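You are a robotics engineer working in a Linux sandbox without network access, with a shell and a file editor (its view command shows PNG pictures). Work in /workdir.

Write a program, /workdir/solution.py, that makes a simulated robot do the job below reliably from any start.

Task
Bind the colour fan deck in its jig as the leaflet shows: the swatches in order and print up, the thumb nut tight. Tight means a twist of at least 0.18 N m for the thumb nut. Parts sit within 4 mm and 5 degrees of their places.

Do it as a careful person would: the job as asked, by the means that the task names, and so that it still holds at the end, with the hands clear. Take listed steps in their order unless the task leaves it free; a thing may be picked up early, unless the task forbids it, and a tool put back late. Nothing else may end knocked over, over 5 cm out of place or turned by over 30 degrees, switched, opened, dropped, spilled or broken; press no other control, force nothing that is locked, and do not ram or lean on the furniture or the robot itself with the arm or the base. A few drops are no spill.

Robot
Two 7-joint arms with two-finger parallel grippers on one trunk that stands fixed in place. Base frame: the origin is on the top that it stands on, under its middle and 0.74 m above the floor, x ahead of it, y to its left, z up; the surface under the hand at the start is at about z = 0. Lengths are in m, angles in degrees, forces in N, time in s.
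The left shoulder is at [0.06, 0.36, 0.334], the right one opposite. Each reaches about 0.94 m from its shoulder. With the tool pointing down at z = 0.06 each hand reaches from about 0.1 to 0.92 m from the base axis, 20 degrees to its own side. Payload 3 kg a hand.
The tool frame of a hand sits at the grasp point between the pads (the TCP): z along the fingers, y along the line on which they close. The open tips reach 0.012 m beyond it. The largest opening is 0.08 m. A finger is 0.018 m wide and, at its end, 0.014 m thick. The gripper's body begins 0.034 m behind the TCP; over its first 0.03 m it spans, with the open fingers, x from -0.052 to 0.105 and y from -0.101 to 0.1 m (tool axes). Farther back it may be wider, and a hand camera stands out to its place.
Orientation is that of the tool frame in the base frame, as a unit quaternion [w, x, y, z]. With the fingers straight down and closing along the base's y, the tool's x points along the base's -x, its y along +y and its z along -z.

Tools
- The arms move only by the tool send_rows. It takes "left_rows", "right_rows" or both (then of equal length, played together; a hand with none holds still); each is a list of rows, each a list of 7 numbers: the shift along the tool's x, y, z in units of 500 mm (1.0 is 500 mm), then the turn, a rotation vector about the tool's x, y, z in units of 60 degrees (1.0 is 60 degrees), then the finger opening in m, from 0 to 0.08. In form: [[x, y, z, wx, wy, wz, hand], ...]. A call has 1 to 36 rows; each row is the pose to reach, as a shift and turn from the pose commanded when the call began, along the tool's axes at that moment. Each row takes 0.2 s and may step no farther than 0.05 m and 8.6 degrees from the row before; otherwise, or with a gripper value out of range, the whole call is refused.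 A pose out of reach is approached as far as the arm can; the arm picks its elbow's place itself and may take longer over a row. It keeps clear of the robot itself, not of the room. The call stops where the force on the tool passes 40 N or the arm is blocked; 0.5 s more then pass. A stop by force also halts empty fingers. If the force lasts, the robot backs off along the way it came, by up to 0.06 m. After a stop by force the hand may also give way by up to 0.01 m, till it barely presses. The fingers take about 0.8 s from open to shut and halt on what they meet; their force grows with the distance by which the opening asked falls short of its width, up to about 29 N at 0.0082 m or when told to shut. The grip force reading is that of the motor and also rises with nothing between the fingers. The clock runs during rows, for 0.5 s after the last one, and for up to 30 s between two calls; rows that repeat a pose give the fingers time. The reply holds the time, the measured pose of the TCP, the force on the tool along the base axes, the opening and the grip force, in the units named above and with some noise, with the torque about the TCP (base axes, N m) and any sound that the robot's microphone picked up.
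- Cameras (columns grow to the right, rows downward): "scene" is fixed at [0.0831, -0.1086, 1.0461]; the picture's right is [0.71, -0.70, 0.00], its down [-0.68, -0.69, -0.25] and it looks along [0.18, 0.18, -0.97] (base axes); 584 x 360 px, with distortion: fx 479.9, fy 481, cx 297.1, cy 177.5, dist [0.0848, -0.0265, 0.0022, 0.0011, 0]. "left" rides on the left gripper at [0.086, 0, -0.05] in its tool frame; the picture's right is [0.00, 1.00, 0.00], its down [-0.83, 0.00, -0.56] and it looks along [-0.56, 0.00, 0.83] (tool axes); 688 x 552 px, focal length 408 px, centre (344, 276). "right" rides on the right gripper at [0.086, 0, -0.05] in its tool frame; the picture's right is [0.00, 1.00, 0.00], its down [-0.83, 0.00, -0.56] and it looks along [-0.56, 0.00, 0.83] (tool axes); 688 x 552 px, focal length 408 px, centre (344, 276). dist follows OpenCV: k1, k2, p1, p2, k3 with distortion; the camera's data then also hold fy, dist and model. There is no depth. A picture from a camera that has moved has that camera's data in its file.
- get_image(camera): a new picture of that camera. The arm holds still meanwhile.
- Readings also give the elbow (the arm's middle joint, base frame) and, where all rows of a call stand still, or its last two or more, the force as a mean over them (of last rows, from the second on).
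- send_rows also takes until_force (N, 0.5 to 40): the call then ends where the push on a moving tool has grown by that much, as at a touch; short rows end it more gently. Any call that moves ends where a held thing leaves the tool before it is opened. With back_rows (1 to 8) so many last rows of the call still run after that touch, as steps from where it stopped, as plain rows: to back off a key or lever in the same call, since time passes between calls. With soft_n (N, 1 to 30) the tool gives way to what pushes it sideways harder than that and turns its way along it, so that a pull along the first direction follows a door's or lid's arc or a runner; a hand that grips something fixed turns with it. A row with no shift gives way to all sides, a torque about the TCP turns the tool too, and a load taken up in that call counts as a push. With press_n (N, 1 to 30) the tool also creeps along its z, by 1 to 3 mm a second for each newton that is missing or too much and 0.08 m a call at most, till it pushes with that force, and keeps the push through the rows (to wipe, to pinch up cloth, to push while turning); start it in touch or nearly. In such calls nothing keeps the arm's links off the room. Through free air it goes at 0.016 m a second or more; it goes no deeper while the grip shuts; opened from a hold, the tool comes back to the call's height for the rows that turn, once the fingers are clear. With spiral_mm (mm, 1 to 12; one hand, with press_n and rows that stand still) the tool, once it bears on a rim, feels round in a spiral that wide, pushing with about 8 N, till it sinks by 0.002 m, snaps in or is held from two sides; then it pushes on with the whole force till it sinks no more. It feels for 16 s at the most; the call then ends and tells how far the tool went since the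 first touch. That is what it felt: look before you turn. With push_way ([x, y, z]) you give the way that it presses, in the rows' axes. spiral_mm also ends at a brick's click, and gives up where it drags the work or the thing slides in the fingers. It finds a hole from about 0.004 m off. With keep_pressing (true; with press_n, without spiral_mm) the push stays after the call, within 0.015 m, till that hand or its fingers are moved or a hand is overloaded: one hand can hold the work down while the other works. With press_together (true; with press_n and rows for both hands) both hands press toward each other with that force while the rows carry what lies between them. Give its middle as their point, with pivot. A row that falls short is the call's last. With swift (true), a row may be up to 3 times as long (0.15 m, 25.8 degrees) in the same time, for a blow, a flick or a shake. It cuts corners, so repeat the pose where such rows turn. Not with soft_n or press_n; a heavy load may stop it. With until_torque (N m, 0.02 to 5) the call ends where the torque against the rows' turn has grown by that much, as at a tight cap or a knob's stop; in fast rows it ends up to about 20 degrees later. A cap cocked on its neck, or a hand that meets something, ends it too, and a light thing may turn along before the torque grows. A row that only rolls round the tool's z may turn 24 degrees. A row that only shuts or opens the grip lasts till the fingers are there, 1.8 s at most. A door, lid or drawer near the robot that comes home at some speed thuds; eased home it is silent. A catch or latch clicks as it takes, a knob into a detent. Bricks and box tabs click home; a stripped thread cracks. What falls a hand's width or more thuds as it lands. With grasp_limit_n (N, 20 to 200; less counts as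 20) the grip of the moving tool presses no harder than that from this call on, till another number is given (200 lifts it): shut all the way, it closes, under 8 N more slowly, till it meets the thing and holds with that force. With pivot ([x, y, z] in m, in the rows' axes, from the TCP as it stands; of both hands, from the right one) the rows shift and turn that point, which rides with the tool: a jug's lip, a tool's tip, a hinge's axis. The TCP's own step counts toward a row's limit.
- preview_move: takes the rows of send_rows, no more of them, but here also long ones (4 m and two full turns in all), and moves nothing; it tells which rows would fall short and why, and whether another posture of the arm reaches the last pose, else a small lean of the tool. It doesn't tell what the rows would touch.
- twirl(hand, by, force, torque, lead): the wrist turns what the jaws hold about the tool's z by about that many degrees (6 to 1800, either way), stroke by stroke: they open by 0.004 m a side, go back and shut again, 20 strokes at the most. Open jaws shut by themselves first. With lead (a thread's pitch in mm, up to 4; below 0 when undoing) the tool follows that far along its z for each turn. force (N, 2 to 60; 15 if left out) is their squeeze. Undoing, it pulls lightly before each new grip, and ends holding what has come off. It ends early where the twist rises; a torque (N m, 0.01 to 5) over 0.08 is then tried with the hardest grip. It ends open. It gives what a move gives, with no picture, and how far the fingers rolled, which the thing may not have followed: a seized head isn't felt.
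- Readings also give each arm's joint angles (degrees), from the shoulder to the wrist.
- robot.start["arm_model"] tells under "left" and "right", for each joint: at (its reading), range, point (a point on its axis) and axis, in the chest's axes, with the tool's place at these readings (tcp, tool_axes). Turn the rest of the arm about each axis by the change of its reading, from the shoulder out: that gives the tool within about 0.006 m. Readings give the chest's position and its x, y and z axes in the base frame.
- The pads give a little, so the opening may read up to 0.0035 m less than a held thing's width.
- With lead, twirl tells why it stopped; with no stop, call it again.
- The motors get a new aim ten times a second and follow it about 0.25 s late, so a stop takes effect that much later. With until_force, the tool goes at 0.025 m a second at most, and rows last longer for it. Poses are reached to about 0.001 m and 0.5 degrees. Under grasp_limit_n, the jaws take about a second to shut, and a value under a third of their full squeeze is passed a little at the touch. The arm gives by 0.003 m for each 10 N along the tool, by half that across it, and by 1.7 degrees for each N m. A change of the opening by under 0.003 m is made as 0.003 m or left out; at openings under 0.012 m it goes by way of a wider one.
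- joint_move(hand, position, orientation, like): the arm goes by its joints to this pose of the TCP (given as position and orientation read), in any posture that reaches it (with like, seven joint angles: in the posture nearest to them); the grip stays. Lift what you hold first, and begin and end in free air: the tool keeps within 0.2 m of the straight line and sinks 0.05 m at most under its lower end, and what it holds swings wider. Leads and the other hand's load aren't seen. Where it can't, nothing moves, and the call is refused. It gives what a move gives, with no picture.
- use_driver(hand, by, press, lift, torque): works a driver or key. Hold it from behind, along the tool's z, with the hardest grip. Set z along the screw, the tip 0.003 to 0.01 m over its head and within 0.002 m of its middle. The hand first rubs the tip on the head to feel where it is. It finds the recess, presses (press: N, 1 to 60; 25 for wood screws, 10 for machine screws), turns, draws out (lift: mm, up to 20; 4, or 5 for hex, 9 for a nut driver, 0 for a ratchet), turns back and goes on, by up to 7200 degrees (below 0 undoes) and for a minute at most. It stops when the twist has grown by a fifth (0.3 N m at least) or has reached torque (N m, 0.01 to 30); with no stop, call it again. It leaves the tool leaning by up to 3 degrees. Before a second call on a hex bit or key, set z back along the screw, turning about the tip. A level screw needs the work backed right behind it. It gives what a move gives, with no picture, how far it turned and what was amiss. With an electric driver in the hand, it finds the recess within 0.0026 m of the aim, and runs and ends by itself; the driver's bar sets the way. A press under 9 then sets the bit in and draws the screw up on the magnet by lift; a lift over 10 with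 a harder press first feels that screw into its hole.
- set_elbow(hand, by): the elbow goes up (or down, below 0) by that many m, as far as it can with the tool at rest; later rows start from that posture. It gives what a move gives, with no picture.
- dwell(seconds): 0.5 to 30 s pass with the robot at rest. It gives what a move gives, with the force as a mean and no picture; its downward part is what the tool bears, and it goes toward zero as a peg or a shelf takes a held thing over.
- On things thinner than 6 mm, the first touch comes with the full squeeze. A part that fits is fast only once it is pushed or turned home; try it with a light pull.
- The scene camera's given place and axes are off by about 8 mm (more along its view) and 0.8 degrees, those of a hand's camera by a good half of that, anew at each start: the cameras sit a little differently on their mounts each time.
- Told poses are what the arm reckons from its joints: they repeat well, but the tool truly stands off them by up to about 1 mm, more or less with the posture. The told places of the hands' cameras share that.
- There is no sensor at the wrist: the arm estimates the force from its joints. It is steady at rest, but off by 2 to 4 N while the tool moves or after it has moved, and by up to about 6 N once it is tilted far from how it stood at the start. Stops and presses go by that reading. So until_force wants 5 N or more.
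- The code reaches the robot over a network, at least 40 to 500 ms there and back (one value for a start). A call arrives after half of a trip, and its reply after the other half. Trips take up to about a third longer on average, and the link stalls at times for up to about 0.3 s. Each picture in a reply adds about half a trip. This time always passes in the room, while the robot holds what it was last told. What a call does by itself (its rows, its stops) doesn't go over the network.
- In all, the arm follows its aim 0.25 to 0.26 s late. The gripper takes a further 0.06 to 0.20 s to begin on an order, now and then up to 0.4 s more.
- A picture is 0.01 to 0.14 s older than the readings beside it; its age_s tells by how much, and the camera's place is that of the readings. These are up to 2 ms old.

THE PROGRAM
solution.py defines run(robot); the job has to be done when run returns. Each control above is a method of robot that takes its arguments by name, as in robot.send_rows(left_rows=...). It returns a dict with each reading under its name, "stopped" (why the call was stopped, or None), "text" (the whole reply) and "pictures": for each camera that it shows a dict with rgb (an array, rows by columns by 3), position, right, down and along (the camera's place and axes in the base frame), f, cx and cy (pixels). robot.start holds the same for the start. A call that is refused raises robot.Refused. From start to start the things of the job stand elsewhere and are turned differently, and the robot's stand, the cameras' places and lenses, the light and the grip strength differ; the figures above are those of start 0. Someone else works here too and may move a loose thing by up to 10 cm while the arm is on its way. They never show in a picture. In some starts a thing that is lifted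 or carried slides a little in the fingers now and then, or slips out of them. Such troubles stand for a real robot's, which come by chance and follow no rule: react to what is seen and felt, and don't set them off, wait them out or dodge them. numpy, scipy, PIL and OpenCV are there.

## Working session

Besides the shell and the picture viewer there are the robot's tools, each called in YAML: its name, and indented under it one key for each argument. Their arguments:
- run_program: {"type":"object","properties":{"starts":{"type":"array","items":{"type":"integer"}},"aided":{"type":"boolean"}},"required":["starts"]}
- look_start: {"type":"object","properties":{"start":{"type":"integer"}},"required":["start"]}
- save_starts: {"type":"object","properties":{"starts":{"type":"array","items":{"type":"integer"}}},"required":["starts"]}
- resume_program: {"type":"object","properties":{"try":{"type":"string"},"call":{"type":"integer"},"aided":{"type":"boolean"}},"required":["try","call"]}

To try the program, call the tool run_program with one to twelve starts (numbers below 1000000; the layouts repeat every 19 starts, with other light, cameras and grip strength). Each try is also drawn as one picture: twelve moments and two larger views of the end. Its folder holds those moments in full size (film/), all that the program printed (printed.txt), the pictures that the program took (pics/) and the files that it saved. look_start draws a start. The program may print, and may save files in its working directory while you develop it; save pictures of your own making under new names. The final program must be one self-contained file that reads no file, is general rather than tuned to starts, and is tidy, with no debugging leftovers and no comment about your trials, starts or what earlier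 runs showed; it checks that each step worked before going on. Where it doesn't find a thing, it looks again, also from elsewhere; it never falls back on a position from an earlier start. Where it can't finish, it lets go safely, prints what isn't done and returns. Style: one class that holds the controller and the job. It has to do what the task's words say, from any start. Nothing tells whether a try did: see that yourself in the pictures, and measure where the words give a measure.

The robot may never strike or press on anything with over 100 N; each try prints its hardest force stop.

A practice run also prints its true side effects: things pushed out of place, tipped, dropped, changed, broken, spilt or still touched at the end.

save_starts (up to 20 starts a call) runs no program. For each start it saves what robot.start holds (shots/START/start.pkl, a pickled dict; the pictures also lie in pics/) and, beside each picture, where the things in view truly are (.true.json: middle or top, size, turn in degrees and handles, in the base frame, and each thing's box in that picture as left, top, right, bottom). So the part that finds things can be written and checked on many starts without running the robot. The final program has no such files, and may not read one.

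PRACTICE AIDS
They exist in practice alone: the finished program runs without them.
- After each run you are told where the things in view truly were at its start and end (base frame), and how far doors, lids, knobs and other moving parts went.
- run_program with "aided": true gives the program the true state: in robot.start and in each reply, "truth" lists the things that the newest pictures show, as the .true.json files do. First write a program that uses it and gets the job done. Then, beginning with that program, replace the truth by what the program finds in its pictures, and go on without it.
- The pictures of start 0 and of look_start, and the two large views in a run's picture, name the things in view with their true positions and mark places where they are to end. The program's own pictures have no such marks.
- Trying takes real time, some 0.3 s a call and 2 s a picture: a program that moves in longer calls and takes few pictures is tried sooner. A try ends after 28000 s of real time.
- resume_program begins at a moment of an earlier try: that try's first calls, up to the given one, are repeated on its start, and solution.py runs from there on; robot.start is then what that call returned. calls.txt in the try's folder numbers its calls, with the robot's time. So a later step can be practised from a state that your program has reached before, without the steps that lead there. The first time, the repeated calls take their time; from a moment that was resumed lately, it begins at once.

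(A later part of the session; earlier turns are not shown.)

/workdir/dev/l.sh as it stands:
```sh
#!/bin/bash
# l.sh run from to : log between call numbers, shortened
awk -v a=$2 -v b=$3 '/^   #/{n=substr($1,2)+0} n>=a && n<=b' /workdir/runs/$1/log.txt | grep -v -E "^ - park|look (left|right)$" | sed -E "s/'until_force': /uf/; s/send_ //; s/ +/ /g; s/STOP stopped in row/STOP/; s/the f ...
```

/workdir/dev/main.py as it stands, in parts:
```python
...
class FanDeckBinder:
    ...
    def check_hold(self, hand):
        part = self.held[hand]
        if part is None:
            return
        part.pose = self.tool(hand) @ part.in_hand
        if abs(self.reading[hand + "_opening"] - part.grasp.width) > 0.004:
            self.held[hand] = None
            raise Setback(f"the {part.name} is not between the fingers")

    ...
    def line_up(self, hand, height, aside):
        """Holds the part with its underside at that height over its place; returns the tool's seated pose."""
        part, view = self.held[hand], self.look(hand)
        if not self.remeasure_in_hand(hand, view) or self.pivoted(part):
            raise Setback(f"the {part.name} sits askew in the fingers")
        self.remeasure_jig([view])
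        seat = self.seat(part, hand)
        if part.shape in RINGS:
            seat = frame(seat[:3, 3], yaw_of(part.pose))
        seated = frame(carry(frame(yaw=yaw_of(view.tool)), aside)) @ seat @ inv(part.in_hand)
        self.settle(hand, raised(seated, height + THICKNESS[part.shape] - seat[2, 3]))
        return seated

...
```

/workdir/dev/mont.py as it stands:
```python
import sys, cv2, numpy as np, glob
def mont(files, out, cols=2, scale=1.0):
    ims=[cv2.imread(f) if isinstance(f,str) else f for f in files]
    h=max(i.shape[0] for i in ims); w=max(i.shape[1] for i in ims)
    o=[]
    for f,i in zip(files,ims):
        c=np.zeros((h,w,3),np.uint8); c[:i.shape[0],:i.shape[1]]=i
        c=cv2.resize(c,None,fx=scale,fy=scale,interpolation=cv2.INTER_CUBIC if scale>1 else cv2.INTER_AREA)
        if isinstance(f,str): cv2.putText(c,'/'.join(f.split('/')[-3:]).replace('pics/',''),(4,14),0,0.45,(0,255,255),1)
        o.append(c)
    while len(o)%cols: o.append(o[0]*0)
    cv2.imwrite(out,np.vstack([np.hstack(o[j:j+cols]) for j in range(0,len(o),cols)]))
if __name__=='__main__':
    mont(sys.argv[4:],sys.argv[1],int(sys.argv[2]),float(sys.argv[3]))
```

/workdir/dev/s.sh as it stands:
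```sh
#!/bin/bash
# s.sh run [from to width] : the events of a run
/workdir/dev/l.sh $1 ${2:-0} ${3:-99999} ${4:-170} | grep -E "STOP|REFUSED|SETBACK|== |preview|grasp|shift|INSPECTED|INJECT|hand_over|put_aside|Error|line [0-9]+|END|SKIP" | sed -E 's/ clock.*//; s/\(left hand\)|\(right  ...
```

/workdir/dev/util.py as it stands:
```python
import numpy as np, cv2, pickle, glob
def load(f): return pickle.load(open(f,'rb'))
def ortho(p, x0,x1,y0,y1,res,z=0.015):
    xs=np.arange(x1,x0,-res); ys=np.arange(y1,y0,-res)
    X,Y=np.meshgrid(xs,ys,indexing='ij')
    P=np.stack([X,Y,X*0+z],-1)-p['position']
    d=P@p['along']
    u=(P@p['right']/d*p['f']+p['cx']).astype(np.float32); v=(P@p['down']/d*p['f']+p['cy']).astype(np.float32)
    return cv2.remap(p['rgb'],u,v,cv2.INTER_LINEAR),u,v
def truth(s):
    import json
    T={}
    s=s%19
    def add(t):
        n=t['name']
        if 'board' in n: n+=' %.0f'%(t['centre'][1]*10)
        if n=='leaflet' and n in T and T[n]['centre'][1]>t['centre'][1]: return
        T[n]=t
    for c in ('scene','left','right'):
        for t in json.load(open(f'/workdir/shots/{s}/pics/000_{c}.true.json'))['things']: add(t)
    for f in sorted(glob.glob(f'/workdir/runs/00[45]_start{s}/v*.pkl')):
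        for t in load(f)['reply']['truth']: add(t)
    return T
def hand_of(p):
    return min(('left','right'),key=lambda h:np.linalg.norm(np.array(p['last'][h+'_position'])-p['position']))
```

View /tmp/a.png

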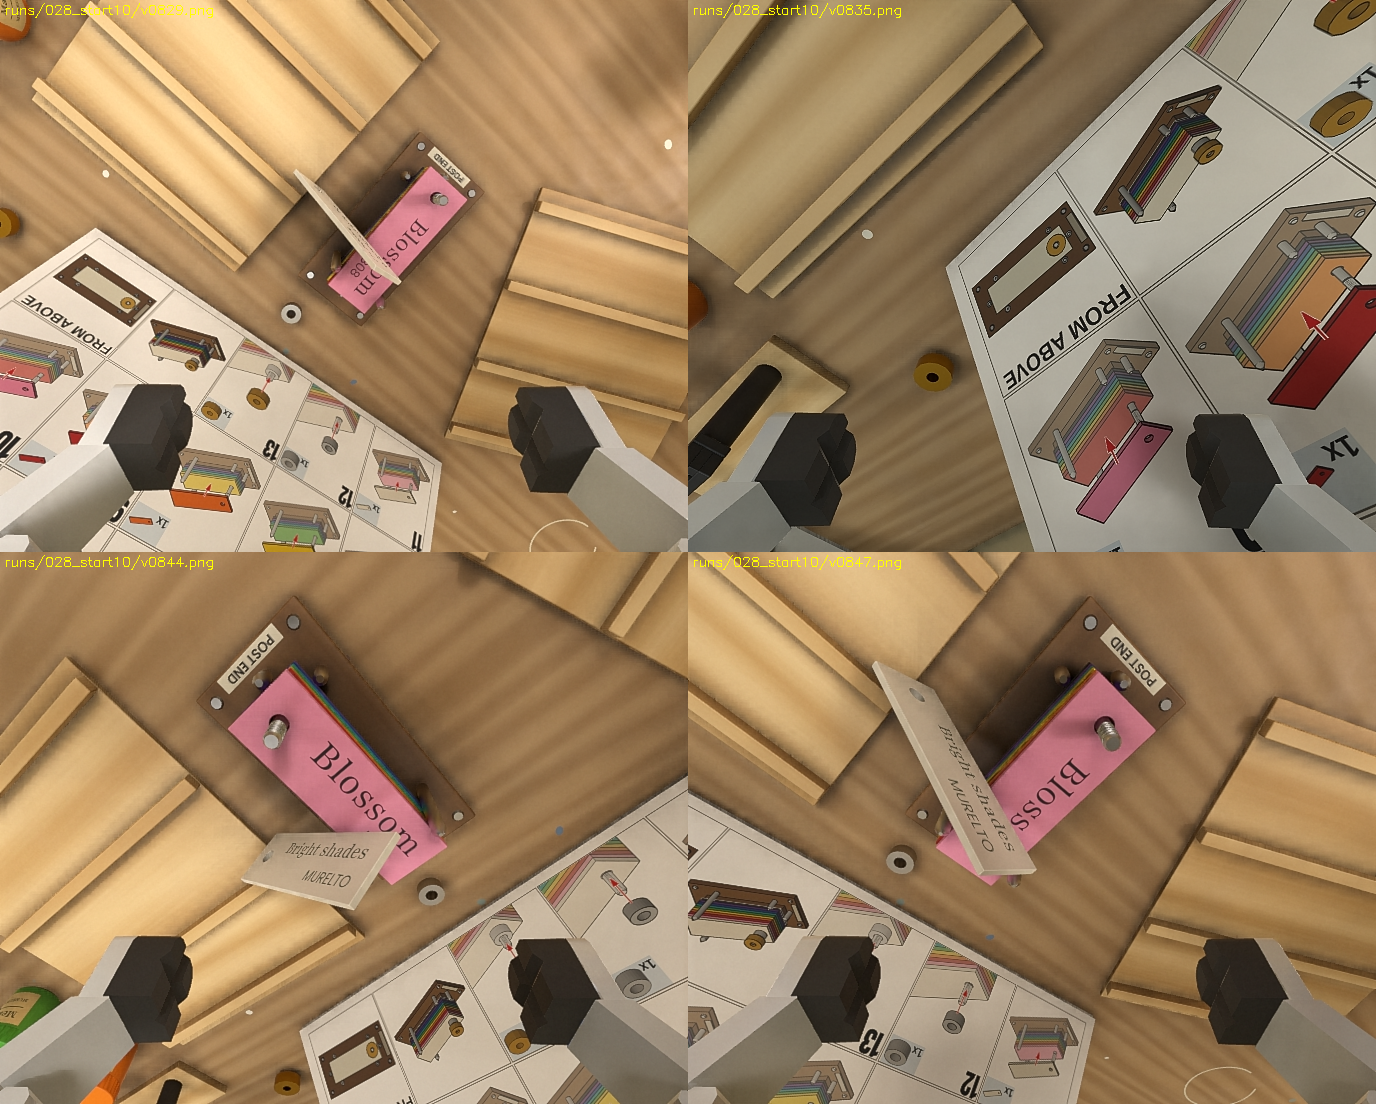

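```bash
cd /workdir/dev; ./s.sh 028_start1 | head -90; echo; ./s.sh 028_start2 | head -90
```

```text
== install back cover call 70
 INSPECTED back cover [91.6 -73.4 4.2 | -30.3 0.0 0.0] view 76
 grasp ('left', '[0.0 0.0 50.0 | -0.0 0.0 180.0]', 'crowd 0.0', 'direct')
 #79 preview left hand would fall short: row 2 (row 2: the arm would meet the robot's body; short by 0.108 m and 0.0 degrees; another posture of the arm reaches the last 
 grasp ('left', '[0.0 0.0 50.0 | -30.0 0.0 180.0]', 'crowd 0.0', 'direct')
 #84 preview left hand would fall short: row 2 (row 2: the arm would meet the robot's body; short by 0.108 m and 0.0 degrees; another posture of the arm reaches the last 
 grasp ('left', '[0.0 0.0 50.0 | 30.0 0.0 180.0]', 'crowd 0.0', 'direct')
 #89 preview left hand would fall short: row 2 (row 2: the arm would meet the robot's body; short by 0.108 m and 0.0 degrees; another posture of the arm reaches the last 
 grasp ('left', '[0.0 0.0 51.7 | -30.0 20.0 180.0]', 'crowd 0.0', 'direct')
SETBACK in grip the back cover has shifted under the hand
Trying again: the back cover has shifted under the hand.
 INSPECTED back cover [91.1 -73.2 4.6 | -30.3 -0.0 0.0] view 110
 shift [-10. -17. 0.] of [91.1 -73.2 4.6 | -30.3 -0.0 0.0]
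 #116 214s l {uf5} at [112.6 -86.2 16.6] F [-1.5, -1.0, 1.3] STOP 6 : FORCE
 INSPECTED back cover [81.4 -88.4 4.5 | -30.3 0.0 0.0] view 126
 grasp ('left', '[0.0 0.0 51.7 | -30.0 20.0 180.0]', 'crowd 0.0', 'direct')
INJECT drop back cover [215.2 -119.3 133.1 | 11.2 15.2 11.2]
 INSPECTED back cover [213.5 -149.8 34.7 | -0.8 0.1 123.4] view 152
 grasp None
 shift [-50. 1. 0.] of [213.5 -149.8 34.7 | -0.8 0.1 123.4]
 #158 292s l {'press_n': 6, 'push_way': [0.258819045102521, 2.7755575615628914e-17, 0.9659258262890683]} at [ 224.2 -143.2 47.7] F [0.5, -0.6, 1.0] STOP 9 (
 INSPECTED back cover [211.4 -157.0 34.8 | 1.1 0.1 123.4] view 166
 grasp None
 shift [-34. 8. 0.] of [211.4 -157.0 34.8 | 1.1 0.1 123.4]
 #171 317s l {uf5} at [ 236.5 -150.9 58.4] F [0.7, -0.7, 1.9] STOP 6 : FORCE
 INSPECTED back cover [210.2 -159.6 35.0 | 6.5 0.3 123.4] view 180
 grasp None
 shift [-20. 3. 0.] of [210.2 -159.6 35.0 | 6.5 0.3 123.4]
 #185 347s l {uf5} at [ 234.9 -150.8 57.8] F [-0.5, 0.0, 1.2] STOP 6 : FORCE
 INSPECTED back cover [208.8 -160.8 34.7 | 7.1 0.2 123.4] view 194
 grasp None
 shift [-20. 3. 0.] of [208.8 -160.8 34.7 | 7.1 0.2 123.4]
 #199 376s l {uf5} at [ 232.7 -151.7 58.7] F [-0.2, -1.6, 0.8] STOP 6 : FORCE
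 INSPECTED back cover [207.0 -161.3 34.9 | 8.0 0.1 123.3] view 208
 grasp None
 shift [-20. 2. 0.] of [207.0 -161.3 34.9 | 8.0 0.1 123.3]
 #213 402s l {uf5} at [ 231.4 -152.2 58.6] F [0.4, -0.7, 1.6] STOP 6 : FORCE
 INSPECTED back cover [205.8 -162.0 35.1 | 8.7 0.2 123.4] view 222
 grasp None
 shift [-20. 2. 0.] of [205.8 -162.0 35.1 | 8.7 0.2 123.4]
 #227 430s l {uf5} at [ 230. -152.8 59.3] F [0.3, -0.3, 2.9] STOP 6 : FORCE
 INSPECTED back cover [205.1 -162.2 34.6 | 9.2 0.1 123.4] view 236
 grasp None
 shift [-20. 2. 0.] of [205.1 -162.2 34.6 | 9.2 0.1 123.4]
 #241 458s l {uf5} at [ 229.1 -152.7 58.9] F [0.6, 0.3, 2.6] STOP 6 : FORCE
 INSPECTED back cover [205.3 -162.7 34.9 | 9.9 0.1 123.4] view 250
 grasp None
 shift [-20. 2. 0.] of [205.3 -162.7 34.9 | 9.9 0.1 123.4]
 #255 485s l {uf5} at [ 229.6 -152.5 58.9] F [0.1, -1.0, 1.9] STOP 7 : FORCE
 INSPECTED back cover [204.6 -163.5 34.5 | 11.1 0.1 123.4] view 264
 grasp None
 shift [15. 13. 0.] of [204.6 -163.5 34.5 | 11.1 0.1 123.4]
 #269 512s l {uf5} at [ 228.2 -152.7 58.5] F [0.1, -1.0, 0.9] STOP 6 : FORCE
 INSPECTED back cover [205.2 -163.4 34.9 | 11.1 0.2 123.4] view 278
 grasp None
 shift [15. 13. 0.] of [205.2 -163.4 34.9 | 11.1 0.2 123.4]
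 #283 539s l {uf5} at [ 228.7 -152.1 58. ] F [-0.5, 0.1, 4.6] STOP 6 : FORCE
 INSPECTED back cover [205.4 -163.7 34.5 | 11.6 0.1 123.4] view 292
 grasp None
 shift [15. 13. 0.] of [205.4 -163.7 34.5 | 11.6 0.1 123.4]
 #297 567s l {uf5} at [ 228.9 -152.9 58.6] F [0.3, -1.2, 1.9] STOP 5 : FORCE
 INSPECTED back cover [206.4 -163.1 34.6 | 10.9 0.1 123.4] view 306
 grasp None
 shift [15. 13. 0.] of [206.4 -163.1 34.6 | 10.9 0.1 123.4]
 #311 594s l {uf5} at [ 229.7 -152.8 58.7] F [-0.3, 0.0, 2.6] STOP 6 : FORCE
 INSPECTED back cover [206.4 -163.4 34.2 | 11.3 -0.1 123.4] view 320
 grasp None
 shift [15. 13. 0.] of [206.4 -163.4 34.2 | 11.3 -0.1 123.4]
 #325 622s l {uf5} at [ 230.3 -152.7 59. ] F [-0.4, 2.1, 0.1] STOP 5 : FORCE
SETBACK in install the back cover could not be fitted
END calls 331

== install back cover call 68
 INSPECTED back cover [245.6 298.7 17.9 | 114.0 2.6 0.7] view 82
 grasp ('right', '[0.0 0.0 50.0 | -150.0 0.0 -180.0]', 'crowd 0.0', 'direct')
INJECT drop back cover [276.5 351.9 112.6 | -29.4 0.4 0.2]
 INSPECTED back cover [289.9 362.1 36.7 | -25.7 10.0 -116.3] view 112
 grasp None
 shift [20. -4. 0.] of [289.9 362.1 36.7 | -25.7 10.0 -116.3]
 #117 194s r {uf5} at [308.6 344.9 61. ] F [1.6, 1.1, 1.5] STOP 6 : FORCE
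 INSPECTED back cover [299.3 368.4 37.8 | -27.9 11.0 -120.1] view 126
 grasp None
 shift [18. -9. 0.] of [299.3 368.4 37.8 | -27.9 11.0 -120.1]
 #134 229s l {uf5} at [338.9 357.4 63.9] F [-0.4, -0.2, 1.0] STOP 6 : FORCE
 INSPECTED back cover [315.1 360.4 36.7 | -27.7 10.1 -115.8] view 143
 grasp None
 shift [-20. -1. 0.] of [315.1 360.4 36.7 | -27.7 10.1 -115.8]
 #148 253s l {uf5} at [345.6 335.1 60. ] F [-0.9, -0.8, 2.1] STOP 7 : FORCE
 INSPECTED back cover [312.7 359.7 36.8 | -26.5 10.1 -115.5] view 157
 grasp None
 shift [-20. 4. 0.] of [312.7 359.7 36.8 | -26.5 10.1 -115.5]
 #162 278s l {uf5} at [343.8 334.7 59.9] F [-1.1, -1.6, 1.5] STOP 6 : FORCE
 INSPECTED back cover [296.2 361.0 36.4 | -22.9 9.7 -116.0] view 171
 grasp None
 shift [18. -8. 0.] of [296.2 361.0 36.4 | -22.9 9.7 -116.0]
 #180 311s r {uf5} at [314.6 341. 51.7] F [1.7, 2.8, 0.6] STOP 8 : FORCE
 INSPECTED back cover [304.7 364.3 36.1 | -25.6 10.0 -117.4] view 189
 grasp None
 shift [-20. -2. 0.] of [304.7 364.3 36.1 | -25.6 10.0 -117.4]
 #197 348s l {uf5} at [340.8 363.7 61.3] F [1.2, 0.4, 0.1] STOP 6 : FORCE
 INSPECTED back cover [288.4 362.0 38.5 | -24.5 10.9 -116.4] view 206
 grasp None
 shift [20. -3. 0.] of [288.4 362.0 38.5 | -24.5 10.9 -116.4]
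 INSPECTED back cover [300.1 367.9 37.9 | -27.6 11.0 -119.8] view 225
 grasp None
 shift [18. -9. 0.] of [300.1 367.9 37.9 | -27.6 11.0 -119.8]
 #234 426s l {uf5} at [339.9 357.4 63.8] F [0.2, 0.1, 1.3] STOP 6 : FORCE
 INSPECTED back cover [313.9 359.3 36.9 | -25.6 10.0 -115.2] view 243
 grasp None
 shift [-20. 4. 0.] of [313.9 359.3 36.9 | -25.6 10.0 -115.2]
 #248 450s l {uf5} at [345.9 334.7 59.9] F [-0.5, -1.7, 1.4] STOP 7 : FORCE
 INSPECTED back cover [298.1 360.1 36.7 | -23.1 9.9 -115.8] view 257
 grasp None
 shift [18. -8. 0.] of [298.1 360.1 36.7 | -23.1 9.9 -115.8]
 #266 485s r {uf5} at [316.3 340.2 51.8] F [1.3, 0.9, 2.0] STOP 7 : FORCE
 INSPECTED back cover [306.7 364.1 36.3 | -25.5 10.1 -117.1] view 275
 grasp None
 shift [-20. -2. 0.] of [306.7 364.1 36.3 | -25.5 10.1 -117.1]
 #284 524s l {uf5} at [343.4 363.4 61.3] F [0.6, 0.9, 0.6] STOP 6 : FORCE
 INSPECTED back cover [289.5 361.4 37.2 | -24.0 10.3 -116.3] view 293
 grasp None
 shift [20. -3. 0.] of [289.5 361.4 37.2 | -24.0 10.3 -116.3]
 #303 562s r {uf5} at [307.7 341.3 51.9] F [0.9, 1.5, 1.6] STOP 7 : FORCE
 INSPECTED back cover [301.8 367.8 37.5 | -27.6 10.9 -119.7] view 312
 grasp None
 shift [ 15. -14. 0.] of [301.8 367.8 37.5 | -27.6 10.9 -119.7]
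 #321 599s l {uf5} at [341.4 357.1 63.9] F [1.3, 0.8, 0.7] STOP 6 : FORCE
 INSPECTED back cover [315.2 355.3 36.2 | -26.1 9.3 -111.6] view 330
 grasp None
 shift [-20. 4. 0.] of [315.2 355.3 36.2 | -26.1 9.3 -111.6]
 #335 622s l {uf5} at [355.2 345.9 63.3] F [0.7, 0.5, 1.6] STOP 6 : FORCE
 INSPECTED back cover [296.1 358.2 35.8 | -26.0 9.6 -114.4] view 344
 grasp None
 shift [20. -4. 0.] of [296.1 358.2 35.8 | -26.0 9.6 -114.4]
 #355 658s r {uf5} at [313.1 336.9 49.5] F [-0.6, 0.4, 3.0] STOP 7 : FORCE
SETBACK in install the back cover could not be fitted
END calls 362
```

```bash
cd /workdir/dev; ./l.sh 028_start1 70 145 330; grep -n "#158" /workdir/runs/028_start1/log.txt -A1 | cut -c1-900
```

```text
 fit jig v[70] [285.2 -129.1 0.0 | 0.2 -0.0 -0.0] share 0.81 moved 0.1 mm 0.1 deg 
 fit jig v[70] [285.2 -129.1 0.0 | 0.2 -0.0 -0.0] share 0.79 moved 0.1 mm 0.1 deg 
== install back cover call 70 clock 121.1 real 106 cpu 30
 - inspect back cover call 70
 #71 123s joint l at [130.9 -85.2 173.1] F [-0.5, -0.6, 1.4] op 0.0799 g 0 
 #72 124s l at [131.5 -85.6 173. ] F [-0.7, -0.7, 1.4] op 0.0799 g 0 
 #74 127s joint l at [149.2 -84.8 173. ] F [-1.1, -0.6, 1.3] op 0.0799 g 0 
 POSTURE differs [-10. 0. 9. -0. 1. 0. -0.] [ 79. -2. -1. 149. 29. 28. 94.]
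 #75 128s l at [149.1 -84.7 172.9] F [-1.2, -0.7, 1.4] op 0.0799 g 0 
 fit back cover v[73, 76] [91.3 -73.8 6.1 | -30.4 0.8 6.6] share 0.68 moved 12.3 mm 6.6 deg T [ 0.3 0.4 -27.6]
 fit back cover v[73, 76] [91.4 -73.4 2.0 | -30.3 0.7 -173.6] share 0.68 moved 1.7 mm 7.7 deg T [ 0.3 0.4 -27.6]
 fit back cover v[73, 76] [91.6 -73.4 4.2 | -30.3 0.0 0.0] share 0.63 moved 0.6 mm 0.1 deg T [ 0.6 0.6 -28.8]
 INSPECTED back cover [91.6 -73.4 4.2 | -30.3 0.0 0.0] view 76
 grasp ('left', '[0.0 0.0 50.0 | -0.0 0.0 180.0]', 'crowd 0.0', 'direct')
 #77 137s joint l at [137.6 -61.8 162.4] F [0.3, -1.4, 1.5] op 0.0799 g 0 
 #78 140s l at [ 91.4 -73.6 162.2] F [0.9, 0.5, 0.4] op 0.0799 g 0 
 #79 preview left hand would fall short: row 2 (row 2: the arm would meet the robot's body; short by 0.108 m and 0.0 degrees; another posture of the arm reaches the last pose)
 grasp ('left', '[0.0 0.0 50.0 | -30.0 0.0 180.0]', 'crowd 0.0', 'direct')
 #80 143s l at [138.1 -62.7 162.6] F [-1.8, -0.2, 0.3] op 0.0799 g 0 
 #81 145s joint l at [140.1 -66. 172.6] F [-0.5, 0.1, 0.7] op 0.0799 g 0 
 #82 147s joint l at [138.3 -62. 162.3] F [0.4, -0.4, 2.1] op 0.0799 g 0 
 #83 151s l at [ 91.6 -73.3 161.4] F [2.7, 0.5, -0.7] op 0.0799 g 0 
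 #84 preview left hand would fall short: row 2 (row 2: the arm would meet the robot's body; short by 0.108 m and 0.0 degrees; another posture of the arm reaches the last pose)
 grasp ('left', '[0.0 0.0 50.0 | 30.0 0.0 180.0]', 'crowd 0.0', 'direct')
 #85 153s l at [138.4 -61.8 161.4] F [-1.5, -0.9, -1.3] op 0.0799 g 0 
 #86 156s joint l at [139.4 -65.8 170.3] F [-0.2, 0.5, 0.1] op 0.0799 g 0 
 #87 158s joint l at [138.6 -62.5 161.9] F [-0.2, -0.7, 0.3] op 0.0799 g 0 
 #88 162s l at [ 91.4 -73.3 161.8] F [1.4, 0.1, -0.7] op 0.0799 g 0 
 #89 preview left hand would fall short: row 2 (row 2: the arm would meet the robot's body; short by 0.108 m and 0.0 degrees; another posture of the arm reaches the last pose)
 grasp ('left', '[0.0 0.0 51.7 | -30.0 20.0 180.0]', 'crowd 0.0', 'direct')
 #90 164s l at [138.4 -62.2 162.3] F [-0.4, -0.4, 0.4] op 0.0799 g 0 
 #91 167s joint l at [ 92. -73.4 163.7] F [0.7, 0.9, -0.3] op 0.0799 g 0 
 - grip left back cover namespace(pose=array([[ 0.81379768, -0.5 , -0.29619813, 0. ],
 [-0.46984631, -0.8660254 , 0.17101007, 0. ],
 [-0.34202014, 0. , -0.93969262, 0.05167045],
 [ 0. , 0. , 0. , 1. ]]), width=0.008, depth=0.019, opening=0.03, lean=20, cost=np.float64(1.4833333333333332), direct=True, crowding=np.float64(0.0)) call 92
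 #93 169s l at [ 91.8 -73.4 163.7] F [0.8, 0.9, -0.4] op 0.0300 g 0 
 fit back cover v[94] [91.9 -73.6 3.9 | -30.5 0.2 0.2] share 0.77 moved 0.5 mm 0.4 deg T [ 0.8 0.3 -29.3]
 #95 173s l {uf8} at [ 97.6 -82.9 84.8] F [-0.5, -1.2, 3.6] op 0.0300 g 0 
 fit back cover v[96] [93.0 -71.8 0.8 | -30.7 -0.0 -0.4] share 0.57 moved 3.7 mm 0.7 deg T [ 1.9 2. -32.2]
 fit back cover v[94, 96] [92.3 -73.6 4.1 | -29.4 1.6 -2.5] share 0.55 moved 0.5 mm 3.3 deg T [ 1.6 1. -30.2]
 #97 175s l at [100.2 -79.6 80.2] F [-0.6, 0.2, 0.5] op 0.0300 g 0 
 #98 177s l {uf8} at [ 95.1 -72.2 55.7] F [-0.2, -1.1, 2.6] op 0.0300 g 0 
 fit back cover v[99] [92.1 -74.4 4.3 | -30.2 0.5 -0.1] share 0.82 moved 0.9 mm 2.8 deg T [ 1.1 -0.3 -29.1]
 fit back cover v[94, 96, 99] [92.0 -73.7 3.8 | -29.2 1.4 -1.2] share 0.52 moved 0.4 mm 1.4 deg T [ 1.4 1.1 -30.4]
SETBACK in grip the back cover has shifted under the hand
Trying again: the back cover has shifted under the hand.
 #100 179s l at [ 95.3 -72.3 113.4] F [0.3, -1.0, 1.5] op 0.0300 g 0 
 - search back cover call 100
 #101 181s joint r at [ 169.4 -662. 835. ] F [0.4, 0.4, -0.2] op 0.0799 g 0 
 #102 187s joint l at [ 138.5 -103.9 301.9] F [0.5, -0.1, -0.9] op 0.0300 g 0 
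 #103 188s l at [ 138.5 -103.8 301.8] F [0.4, -0.1, -0.8] op 0.0799 g 0 
 fit back cover v[104] [88.1 -70.9 18.0 | -30.3 0.0 0.0] share 0.62 moved 1.5 mm 0.3 deg T [ -2.9 3.1 -15. ]
 - inspect back cover call 104
 #105 190s joint l at [ 134.4 -111.1 173. ] F [0.1, -1.9, 0.7] op 0.0799 g 0 
 #106 191s l at [ 134.3 -110.9 173.1] F [0.1, -1.9, 0.6] op 0.0799 g 0 
 #108 195s joint l at [142.1 -84.2 172.9] F [0.3, -1.5, 3.0] op 0.0799 g 0 
 #109 196s l at [142. -84.2 172.8] F [0.4, -1.6, 3.0] op 0.0799 g 0 
 fit back cover v[107, 110] [91.0 -73.2 4.4 | -30.3 -0.2 0.2] share 0.78 moved 14.1 mm 0.4 deg T [ 0.1 0.8 -28.4]
 fit back cover v[107, 110] [91.0 -73.2 4.4 | -30.3 -0.2 0.2] share 0.78 moved 4.2 mm 1.3 deg T [ 0.1 0.8 -28.4]
 fit back cover v[107, 110] [91.1 -73.2 4.6 | -30.3 -0.0 0.0] share 0.79 moved 0.6 mm 0.0 deg T [ 0.1 0.8 -28.4]
 INSPECTED back cover [91.1 -73.2 4.6 | -30.3 -0.0 0.0] view 110
 - drag back cover call 110
 shift [-10. -17. 0.] of [91.1 -73.2 4.6 | -30.3 -0.0 0.0]
 #111 203s joint l at [134.3 -79.1 129.8] F [0.6, -1.8, 1.7] op 0.0799 g 0 
 #112 204s l at [112.8 -85.5 129.8] F [1.9, -0.4, 1.9] op 0.0799 g 0 
 #114 206s l at [112.9 -85.5 129.8] F [1.9, -0.4, 1.9] op 0.0000 g 29 
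 #115 212s l {uf8} at [113.2 -85.6 24.6] F [0.1, -0.1, 1.6] op 0.0000 g 29 
 #116 214s l {uf5} at [112.6 -86.2 16.6] F [-1.5, -1.0, 1.3] op 0.0000 g 29 STOP 6 (left hand): FORCE
 #117 217s l {'press_n': 6, 'push_way': [1.2246467991473532e-16, -0.0, 1.0]} at [ 103.4 -102.2 16.4] F [3.2, 3.3, 7.5] op 0.0000 g 29 
 TEXT left joints allow a turn about the tool's z of: [130.0, -10.0] [0.0, 0.14, 0.06]
 #118 218s l at [ 103.2 -102.7 35.2] F [-0.7, -1.2, -1.7] op 0.0000 g 29 
 #119 220s l at [ 102.6 -103.1 113.8] F [-1.1, 0.1, -1.9] op 0.0000 g 29 
 - inspect back cover call 119
 #120 222s l at [146.8 -88.7 112.5] F [-1.7, -0.7, -1.4] op 0.0000 g 29 
 #121 225s joint l at [127.8 -87.5 160.1] F [1.6, -0.1, -0.7] op 0.0000 g 29 
 POSTURE differs [-9. -0. 9. 0. -1. 0. 0.] [ 78. 3. 4. 143. 1. 39. 10.]
 #122 227s l at [127.9 -87.4 159.9] F [1.6, 0.0, -0.6] op 0.0799 g 0 
 #124 230s joint l at [145.2 -86.8 159.3] F [-0.2, 0.5, 1.5] op 0.0799 g 0 
 POSTURE differs [-13. -0. 13. 0. -0. -0. 0.] [ 79. 1. -1. 149. 31. 26. 93.]
 #125 231s l at [145.4 -86.9 159.3] F [-0.3, 0.2, 1.0] op 0.0799 g 0 
 fit back cover v[123, 126] [81.0 -88.6 6.8 | -30.4 0.7 7.0] share 0.71 moved 11.5 mm 7.1 deg T [ 0.1 0.5 -26.8]
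 fit back cover v[123, 126] [81.0 -88.6 6.7 | -30.4 0.7 7.0] share 0.71 moved 1.2 mm 8.8 deg T [ 0.1 0.5 -26.8]
 fit back cover v[123, 126] [81.4 -88.4 4.5 | -30.3 0.0 0.0] share 0.62 moved 0.7 mm 0.2 deg T [ 0.4 0.7 -28.5]
 INSPECTED back cover [81.4 -88.4 4.5 | -30.3 0.0 0.0] view 126
 grasp ('left', '[0.0 0.0 51.7 | -30.0 20.0 180.0]', 'crowd 0.0', 'direct')
 #127 240s joint l at [ 81.1 -88.6 163.7] F [0.6, -1.0, 1.3] op 0.0799 g 0 
 - grip left back cover namespace(pose=array([[ 0.81379768, -0.5 , -0.29619813, 0. ],
 [-0.46984631, -0.8660254 , 0.17101007, 0. ],
 [-0.34202014, 0. , -0.93969262, 0.05167045],
 [ 0. , 0. , 0. , 1. ]]), width=0.008, depth=0.019, opening=0.03, lean=20, cost=np.float64(1.4833333333333332), direct=True, crowding=np.float64(0.0)) call 128
 #129 242s l at [ 81.8 -88.5 163.8] F [0.6, -0.9, 1.5] op 0.0303 g 0 
 fit back cover v[130] [82.0 -89.1 4.4 | -30.4 0.3 0.3] share 0.64 moved 0.9 mm 0.4 deg T [ 0.9 -0.1 -28.8]
 #131 247s l {uf8} at [ 87.4 -98.8 85. ] F [1.0, -1.0, 3.6] op 0.0303 g 0 
 fit back cover v[132] [80.1 -85.3 1.4 | -30.6 0.2 -0.6] share 0.64 moved 5.1 mm 0.9 deg T [ -1. 3.5 -31.7]
 fit back cover v[130, 132] [82.5 -87.9 3.6 | -30.3 0.5 -2.9] share 0.51 moved 1.5 mm 3.2 deg T [ 1.5 1. -29.8]
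 #133 248s l at [ 85.2 -92.2 77.6] F [1.8, -1.1, 3.4] op 0.0303 g 0 
 #134 250s l {uf8} at [ 80.4 -85. 53. ] F [1.2, -0.8, 3.9] op 0.0303 g 0 
 fit back cover v[135] [81.5 -88.5 3.5 | -28.5 2.0 0.0] share 0.53 moved 4.1 mm 2.8 deg T [ 1.2 1.9 -31.2]
 fit back cover v[130, 132, 135] [82.6 -88.0 3.7 | -30.6 0.2 -3.2] share 0.57 moved 4.4 mm 2.6 deg T [ 1.5 0.8 -29.4]
 #136 253s l at [ 80.4 -85. 53. ] F [1.2, -0.7, 3.8] op 0.0078 g 37 
 - lift left call 136
 #137 254s l at [ 80.5 -84.4 72.9] F [-0.4, -0.6, 0.1] op 0.0078 g 37 
 #138 256s l at [ 80.4 -84.1 161.4] F [1.7, -1.6, 0.9] op 0.0078 g 37 
 - bring_over left call 138
 #139 258s joint l at [ 234.5 -130.4 160.5] F [-1.1, 0.4, 0.0] op 0.0078 g 37 
 #141 259s l at [ 234.5 -130.5 161.1] F [-0.7, 0.2, -0.4] op 0.0078 g 36 
 #142 260s l at [ 226.2 -128.1 180.4] F [-0.2, 0.4, 1.0] op 0.0078 g 37 
INJECT drop back cover [215.2 -119.3 133.1 | 11.2 15.2 11.2]
 #143 262s l at [ 226.1 -128. 180.7] F [-0.4, 0.8, 1.6] op 0.0196 g 0 
Trying again: dropped.
 - search back cover call 143
 #144 267s joint l at [ 265.6 -115.8 301.8] F [-2.0, 1.4, 1.6] op 0.0196 g 0 
 #145 269s l at [ 265.7 -115.7 301.7] F [-1.9, 1.4, 1.6] op 0.0795 g 0 
368:   #158 292s send_ l {'press_n': 6, 'push_way': [0.258819045102521, 2.7755575615628914e-17, 0.9659258262890683]} at [ 224.2 -143.2   47.7] F [0.5, -0.6, 1.0] op 0.0000 g 0 STOP stopped in row 9 (left hand): the force on the tool passed its limit at 40 N (the readings are from after the  
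369-      TEXT left joints allow a turn about the tool's z of: [240.0, -190.0] / stops so far: 1, the hardest at 40 N / stopped in row 9 (left hand): the force on the tool passed its limit at 40 N (the readings are from after the stop); the commanded pose is now the measured one [0.23, -0.08, 0.09]
```

```bash
cd /workdir/dev; ls /workdir/runs/028_start1 | head -30; ls /workdir/runs/028_start1/film; cat replay.py; cat offline.py; cat ed.py
```

```text
calls.txt
film
film.png
log.txt
pics
printed.txt
solution.py
state0070.bin
state0143.bin
v0005.pkl
v0005.png
v0008.pkl
v0008.png
v0012.pkl
v0012.png
v0018.pkl
v0018.png
v0021.pkl
v0021.png
v0025.pkl
v0025.png
v0030.pkl
v0030.png
v0033.pkl
v0033.png
v0036.pkl
v0036.png
v0039.pkl
v0039.png
v0042.pkl
00_0s.png
01_24s.png
02_56s.png
03_81s.png
04_118s.png
05_153s.png
06_217s.png
07_270s.png
08_339s.png
09_422s.png
10_531s.png
11_634s.png
import sys, zlib, pickle, glob; sys.path.insert(0,'/workdir/dev')
import numpy as np, cv2
import main; from main import *
from mont import mont
np.set_printoptions(suppress=True, linewidth=200, precision=3)
def P(pose):
    e = Rotation.from_matrix(pose[:3, :3]).as_euler("ZYX", degrees=True)
    return "[%.1f %.1f %.1f | %.1f %.1f %.1f]" % (*(pose[:3, 3] * 1000), *e)
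def get(run, n):
    d,st,T=pickle.load(open(f'/workdir/runs/{run}/v{n:04d}.pkl','rb'))
    b=FanDeckBinder.__new__(FanDeckBinder); b.__dict__.update(pickle.loads(zlib.decompress(st))); b.T=T
    v=SimpleNamespace(**d); v.rgb=np.float32(cv2.imread(f'/workdir/runs/{run}/v{n:04d}.png')[...,::-1])*b.gain[v.hand]
    v.clear=np.float32(np.unpackbits(v.clear)[:v.rgb.shape[0]*v.rgb.shape[1]].reshape(v.rgb.shape[:2]))
    return b,v
def views(run, *ns): return [get(run,n)[1] for n in ns]
def numbers(run): return sorted(int(f[-8:-4]) for f in glob.glob(f'/workdir/runs/{run}/v????.pkl'))
def state(run,n):
    b=FanDeckBinder.__new__(FanDeckBinder); b.__dict__.update(pickle.loads(zlib.decompress(open(f'/workdir/runs/{run}/state{n:04d}.bin','rb').read()))); return b
def draw(b,v,items,scale=2,reach=3,crop=None):
    im=cv2.resize(np.uint8(np.clip(v.rgb,0,255))[...,::-1],None,fx=scale,fy=scale,interpolation=cv2.INTER_CUBIC).copy(); allp=[]
    for thing,pose in items:
        pts=b.outline(thing.shape,(inv(pose)@b.camera(v))[:3,3])[0]
        px=(b.project(v,carry(pose,pts))+.5)*scale-.5; allp.append(px)
        for p in px: cv2.circle(im,tuple(np.int32(p*8)),8,(0,255,0),-1,cv2.LINE_AA,3)
        e=b.find_edges(thing,pose,v,b.visible(thing,v),reach)
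        if e is not None:
            for p in (e.pixels+.5)*scale-.5: cv2.circle(im,tuple(np.int32(p*8)),8,(0,0,255),-1,cv2.LINE_AA,3)
    if crop:
        c=np.concatenate(allp).mean(0).astype(int); im=cv2.copyMakeBorder(im,crop,crop,crop,crop,0)[c[1]:c[1]+2*crop,c[0]:c[0]+2*crop]
    return im
import sys; sys.path.insert(0,'/workdir/dev')
from util import *
import main; from main import *
TT=pickle.load(open('/workdir/dev/truth.pkl','rb'))
class Fake:
    def __init__(s,st): s.start=load(f'/workdir/shots/{st}/start.pkl')
    def get_image(s,camera): return {'pictures':{camera:s.pic}}
def surveyed(st):
    r=Fake(st); b=FanDeckBinder(r); V=[]
    P=[load(f) for f in sorted(glob.glob(f'/workdir/runs/00[45]_start{st}/v*over.pkl'))]
    for i in (2,1,3,4,0):
        r.pic=P[i]; V.append(b.look(hand_of(P[i])))
    return b,V
F='/workdir/dev/main.py'
s=open(F).read()
def rep(a,b):
    global s
    assert s.count(a)==1,(s.count(a),a)
    s=s.replace(a,b)
def between(a,b,new):
    global s
    i=s.index(a); j=s.index(b,i+1); s=s[:i]+new+s[j:]
def save():
    compile(s,F,'exec'); open(F,'w').write(s)
```

```bash
cd /workdir/runs; for d in 0*; do if [ -f $d/log.txt ]; then n=$(grep -c "^ - lift" $d/log.txt); echo "$d lifts $n: $(grep -E "SETBACK" $d/log.txt | grep -E "not between|askew" | sed -E 's/SETBACK in //; s/ is not between the fingers/ LOST/; s/ sits askew in the fingers/ ASKEW/' | tr '\n' ';' | cut -c1-250)"; fi; done; du -sh /workdir/runs; df -h /workdir | tail -1
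```

```text
005_start10 lifts 0: 
005_start11 lifts 0: 
005_start12 lifts 0: 
005_start13 lifts 0: 
005_start14 lifts 0: 
005_start15 lifts 0: 
005_start16 lifts 0: 
005_start17 lifts 0: 
005_start18 lifts 0: 
006_start0 lifts 0: 
007_start0 lifts 0: 
008_start0 lifts 0: 
009_start0 lifts 0: take the back cover LOST;take the back cover LOST;take the back cover LOST;take the back cover LOST;take the back cover LOST;take the back cover LOST;take the back cover LOST;
010_start0 lifts 0: 
010_start19 lifts 0: 
011_start0 lifts 0: take the purple swatch LOST;take the blue swatch LOST;
012_start0 lifts 0: 
013_start0 lifts 0: bring_over the blue swatch LOST;
013_start4 lifts 0: bring_over the teal swatch LOST;
014_start0 lifts 0: 
015_start0 lifts 0: 
016_start0 lifts 0: 
017_start1 lifts 9: lift the yellow swatch LOST;
017_start2 lifts 0: 
017_start3 lifts 13: bring_over the orange swatch LOST;
017_start4 lifts 13: 
018_start0 lifts 0: 
019_start4 lifts 1: 
020_start4 lifts 1: lift the thumb nut LOST;
021_start4 lifts 1: 
022_start0 lifts 0: 
023_start1 lifts 9: bring_over the blue swatch LOST;
023_start10 lifts 0: 
023_start17 lifts 12: 
023_start7 lifts 2: bring_over the purple swatch LOST;
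024_start1 lifts 0: 
025_start1 lifts 0: 
026_start7 lifts 6: bring_over the purple swatch LOST;lift the purple swatch LOST;lift the blue swatch LOST;
027_start1 lifts 0: 
027_start10 lifts 0: 
027_start2 lifts 0: 
027_start9 lifts 0: 
028_start1 lifts 1: 
028_start10 lifts 22: 
028_start2 lifts 1: 
028_start9 lifts 25: 
2.7G	/workdir/runs
/dev/vda        252G  4.2G   78G   6% /
```

```bash
cd /workdir/dev; ./s.sh 028_start9 | grep -v "grasp ('" | cut -c1-130 | head -120
```

```text
== install back cover call 70
 INSPECTED back cover [147.7 -277.6 6.1 | 45.3 -9.2 -0.2] view 80
 - put_aside left call 94
 INSPECTED back cover [207.1 -248.8 18.6 | 0.0 0.0 0.0] view 109
INJECT drop back cover [259.8 -139.9 132.4 | -40.2 19.0 -2.7]
 INSPECTED back cover [244.9 -187.1 8.5 | -1.9 -7.3 7.8] view 135
== install purple call 163
== install blue call 188
== install teal call 215
== install green call 243
INJECT flip
 - hand_over left call 259
 - put_aside right call 271
 INSPECTED green [506.5 75.3 15.6 | 174.2 -0.0 -180.0] view 295
 INSPECTED teal [285.8 -130.0 35.6 | -0.2 0.9 0.8] view 301
 - hand_over left call 313
 - put_aside right call 325
 #334 617s r {uf6} at [472.3 4.1 21.8] F [0.3, 0.0, 0.4] STOP 6 : FORCE
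 INSPECTED green [404.1 9.6 18.5 | -5.4 0.0 0.0] view 345
 INSPECTED teal [285.7 -130.2 35.5 | -0.2 0.6 0.8] view 351
== install yellow call 376
INJECT drop yellow [280.9 -114.1 146.1 | 8.4 19.8 5.2]
 INSPECTED yellow [259.4 -48.3 4.7 | -20.8 -2.6 161.3] view 402
 INSPECTED green [286.8 -131.1 40.3 | 0.2 1.5 -0.2] view 408
 grasp None
 shift [-20. 2. 0.] of [257.9 -47.2 -1.7 | -21.1 -6.8 167.8]
 #413 756s l {uf5} at [301.6 -64.6 22.9] F [-1.4, 3.9, 2.1] STOP 7 : FORCE
 INSPECTED yellow [239.3 -45.4 1.8 | -20.8 -0.6 173.2] view 422
 INSPECTED green [286.5 -131.0 40.3 | 0.1 1.5 -0.0] view 428
 #433 795s l {uf8} at [289.8 -60.8 38.2] F [-0.4, 3.2, 2.3] STOP 21 : FORCE
SETBACK in grip something is in the way beside the yellow
 INSPECTED yellow [239.1 -45.8 2.4 | -20.7 -2.5 169.0] view 443
 INSPECTED green [286.7 -131.2 39.7 | 0.2 1.1 0.0] view 449
 #457 839s r {uf8} at [288.8 -59.2 37.2] F [-0.9, 0.6, 0.5] STOP 21 : FORCE
SETBACK in grip something is in the way beside the yellow
 INSPECTED yellow [239.1 -45.5 0.7 | -20.8 -2.2 173.6] view 470
 INSPECTED green [287.0 -131.3 39.5 | 0.2 1.1 -0.2] view 476
 #481 884s l {uf8} at [289.9 -60.5 39.1] F [0.4, 2.1, 1.3] STOP 20 : FORCE
SETBACK in grip something is in the way beside the yellow
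 INSPECTED yellow [239.5 -45.5 5.1 | -20.8 -2.2 161.3] view 491
 INSPECTED green [286.9 -131.1 39.9 | 0.2 1.2 0.1] view 497
 shift [-19. 7. 0.] of [238.6 -44.1 -1.1 | -21.2 -6.1 170.6]
 #502 924s l {uf5} at [282.9 -61.8 21.8] F [0.0, 1.9, 0.5] STOP 6 : FORCE
 INSPECTED yellow [222.1 -38.0 1.2 | -20.9 -0.5 176.8] view 511
 INSPECTED green [287.0 -131.2 40.6 | 0.2 1.7 -0.3] view 517
 #525 967s l {uf8} at [284.9 -58.7 17.4] F [0.1, 1.6, 1.6] STOP 4 : FORCE
 - hand_over left call 530
 - put_aside right call 542
 INSPECTED yellow [340.4 18.1 19.2 | 174.7 -0.0 -0.0] view 559
 INSPECTED green [286.9 -131.1 40.2 | 0.1 1.5 0.2] view 568
== install orange call 593
INJECT drop orange [300.5 -117.6 152.9 | 17.9 23.5 9.6]
 INSPECTED orange [259.1 -47.0 1.5 | -1.5 0.0 180.0] view 619
 INSPECTED yellow [287.0 -130.5 42.5 | -0.1 0.0 -2.9] view 625
 grasp None
 shift [-18. -10. 0.] of [259.5 -47.9 2.2 | -1.2 0.6 178.7]
 #630 1171s l {uf5} at [307.3 -49.3 16.6] F [0.8, 3.0, 0.9] STOP 7 : FORCE
 INSPECTED orange [242.3 -56.1 1.1 | -1.5 0.0 -180.0] view 639
 INSPECTED yellow [287.2 -130.6 42.6 | -0.1 0.1 -3.1] view 645
 - hand_over left call 657
 - put_aside right call 669
 INSPECTED orange [243.9 25.8 18.7 | -5.4 -0.0 0.0] view 686
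 INSPECTED yellow [287.2 -130.5 40.9 | 0.1 1.1 1.5] view 695
== install red call 720
== install pink call 749
INJECT drop pink [262.1 103.6 134.0 | -35.3 12.9 -9.0]
 INSPECTED pink [266.0 102.8 18.2 | -34.1 0.0 -0.0] view 779
 INSPECTED red [286.8 -130.3 50.4 | -0.6 0.7 -0.5] view 788
== install front cover call 814
INJECT drop front cover [290.3 -127.6 111.3 | -10.5 -0.1 0.2]
 INSPECTED front cover [320.8 -48.5 9.0 | -52.1 -36.4 179.0] view 840
 INSPECTED pink [286.9 -130.7 54.5 | -0.0 0.5 -2.5] view 846
 - hand_over right call 861
 - put_aside left call 874
 INSPECTED front cover [505.6 77.4 18.8 | 174.7 -0.0 0.0] view 891
 INSPECTED pink [286.9 -131.1 54.7 | 0.0 0.3 0.0] view 897
== install spacer collar call 922
 INSPECTED spacer collar [195.8 108.9 9.1 | 0.0 -0.2 -0.1] view 931
INJECT drop spacer collar [272.7 -93.1 113.8 | 4.2 1.8 1.3]
 INSPECTED spacer collar [251.1 -62.1 11.0 | -0.0 0.6 -0.0] view 960
 INSPECTED front cover [286.3 -130.1 58.2 | 0.3 0.2 -0.6] view 966
== install thumb nut call 991
 INSPECTED thumb nut [344.1 -192.2 14.4 | 0.0 -0.9 -0.2] view 997
INJECT drop thumb nut [317.1 -162.4 112.5 | -141.3 -8.4 3.0]
 INSPECTED thumb nut [312.8 -284.7 18.6 | -0.0 -0.9 0.4] view 1024
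 INSPECTED spacer collar False view 1030
 #1062 2086s twirl l {'by': 240, 'force': 20, 'torque': 0.3, 'lead': 1.25} at [ 287. -129.1 80.7] F [-0.2, 3.4, -0.4] STOP the twi
 #1065 2100s twirl l {'by': 30, 'force': 20, 'torque': 0.2, 'lead': 1.25} at [ 287.1 -128.8 80.4] F [-0.8, 1.4, -0.4] STOP the twi
END calls 1071
```

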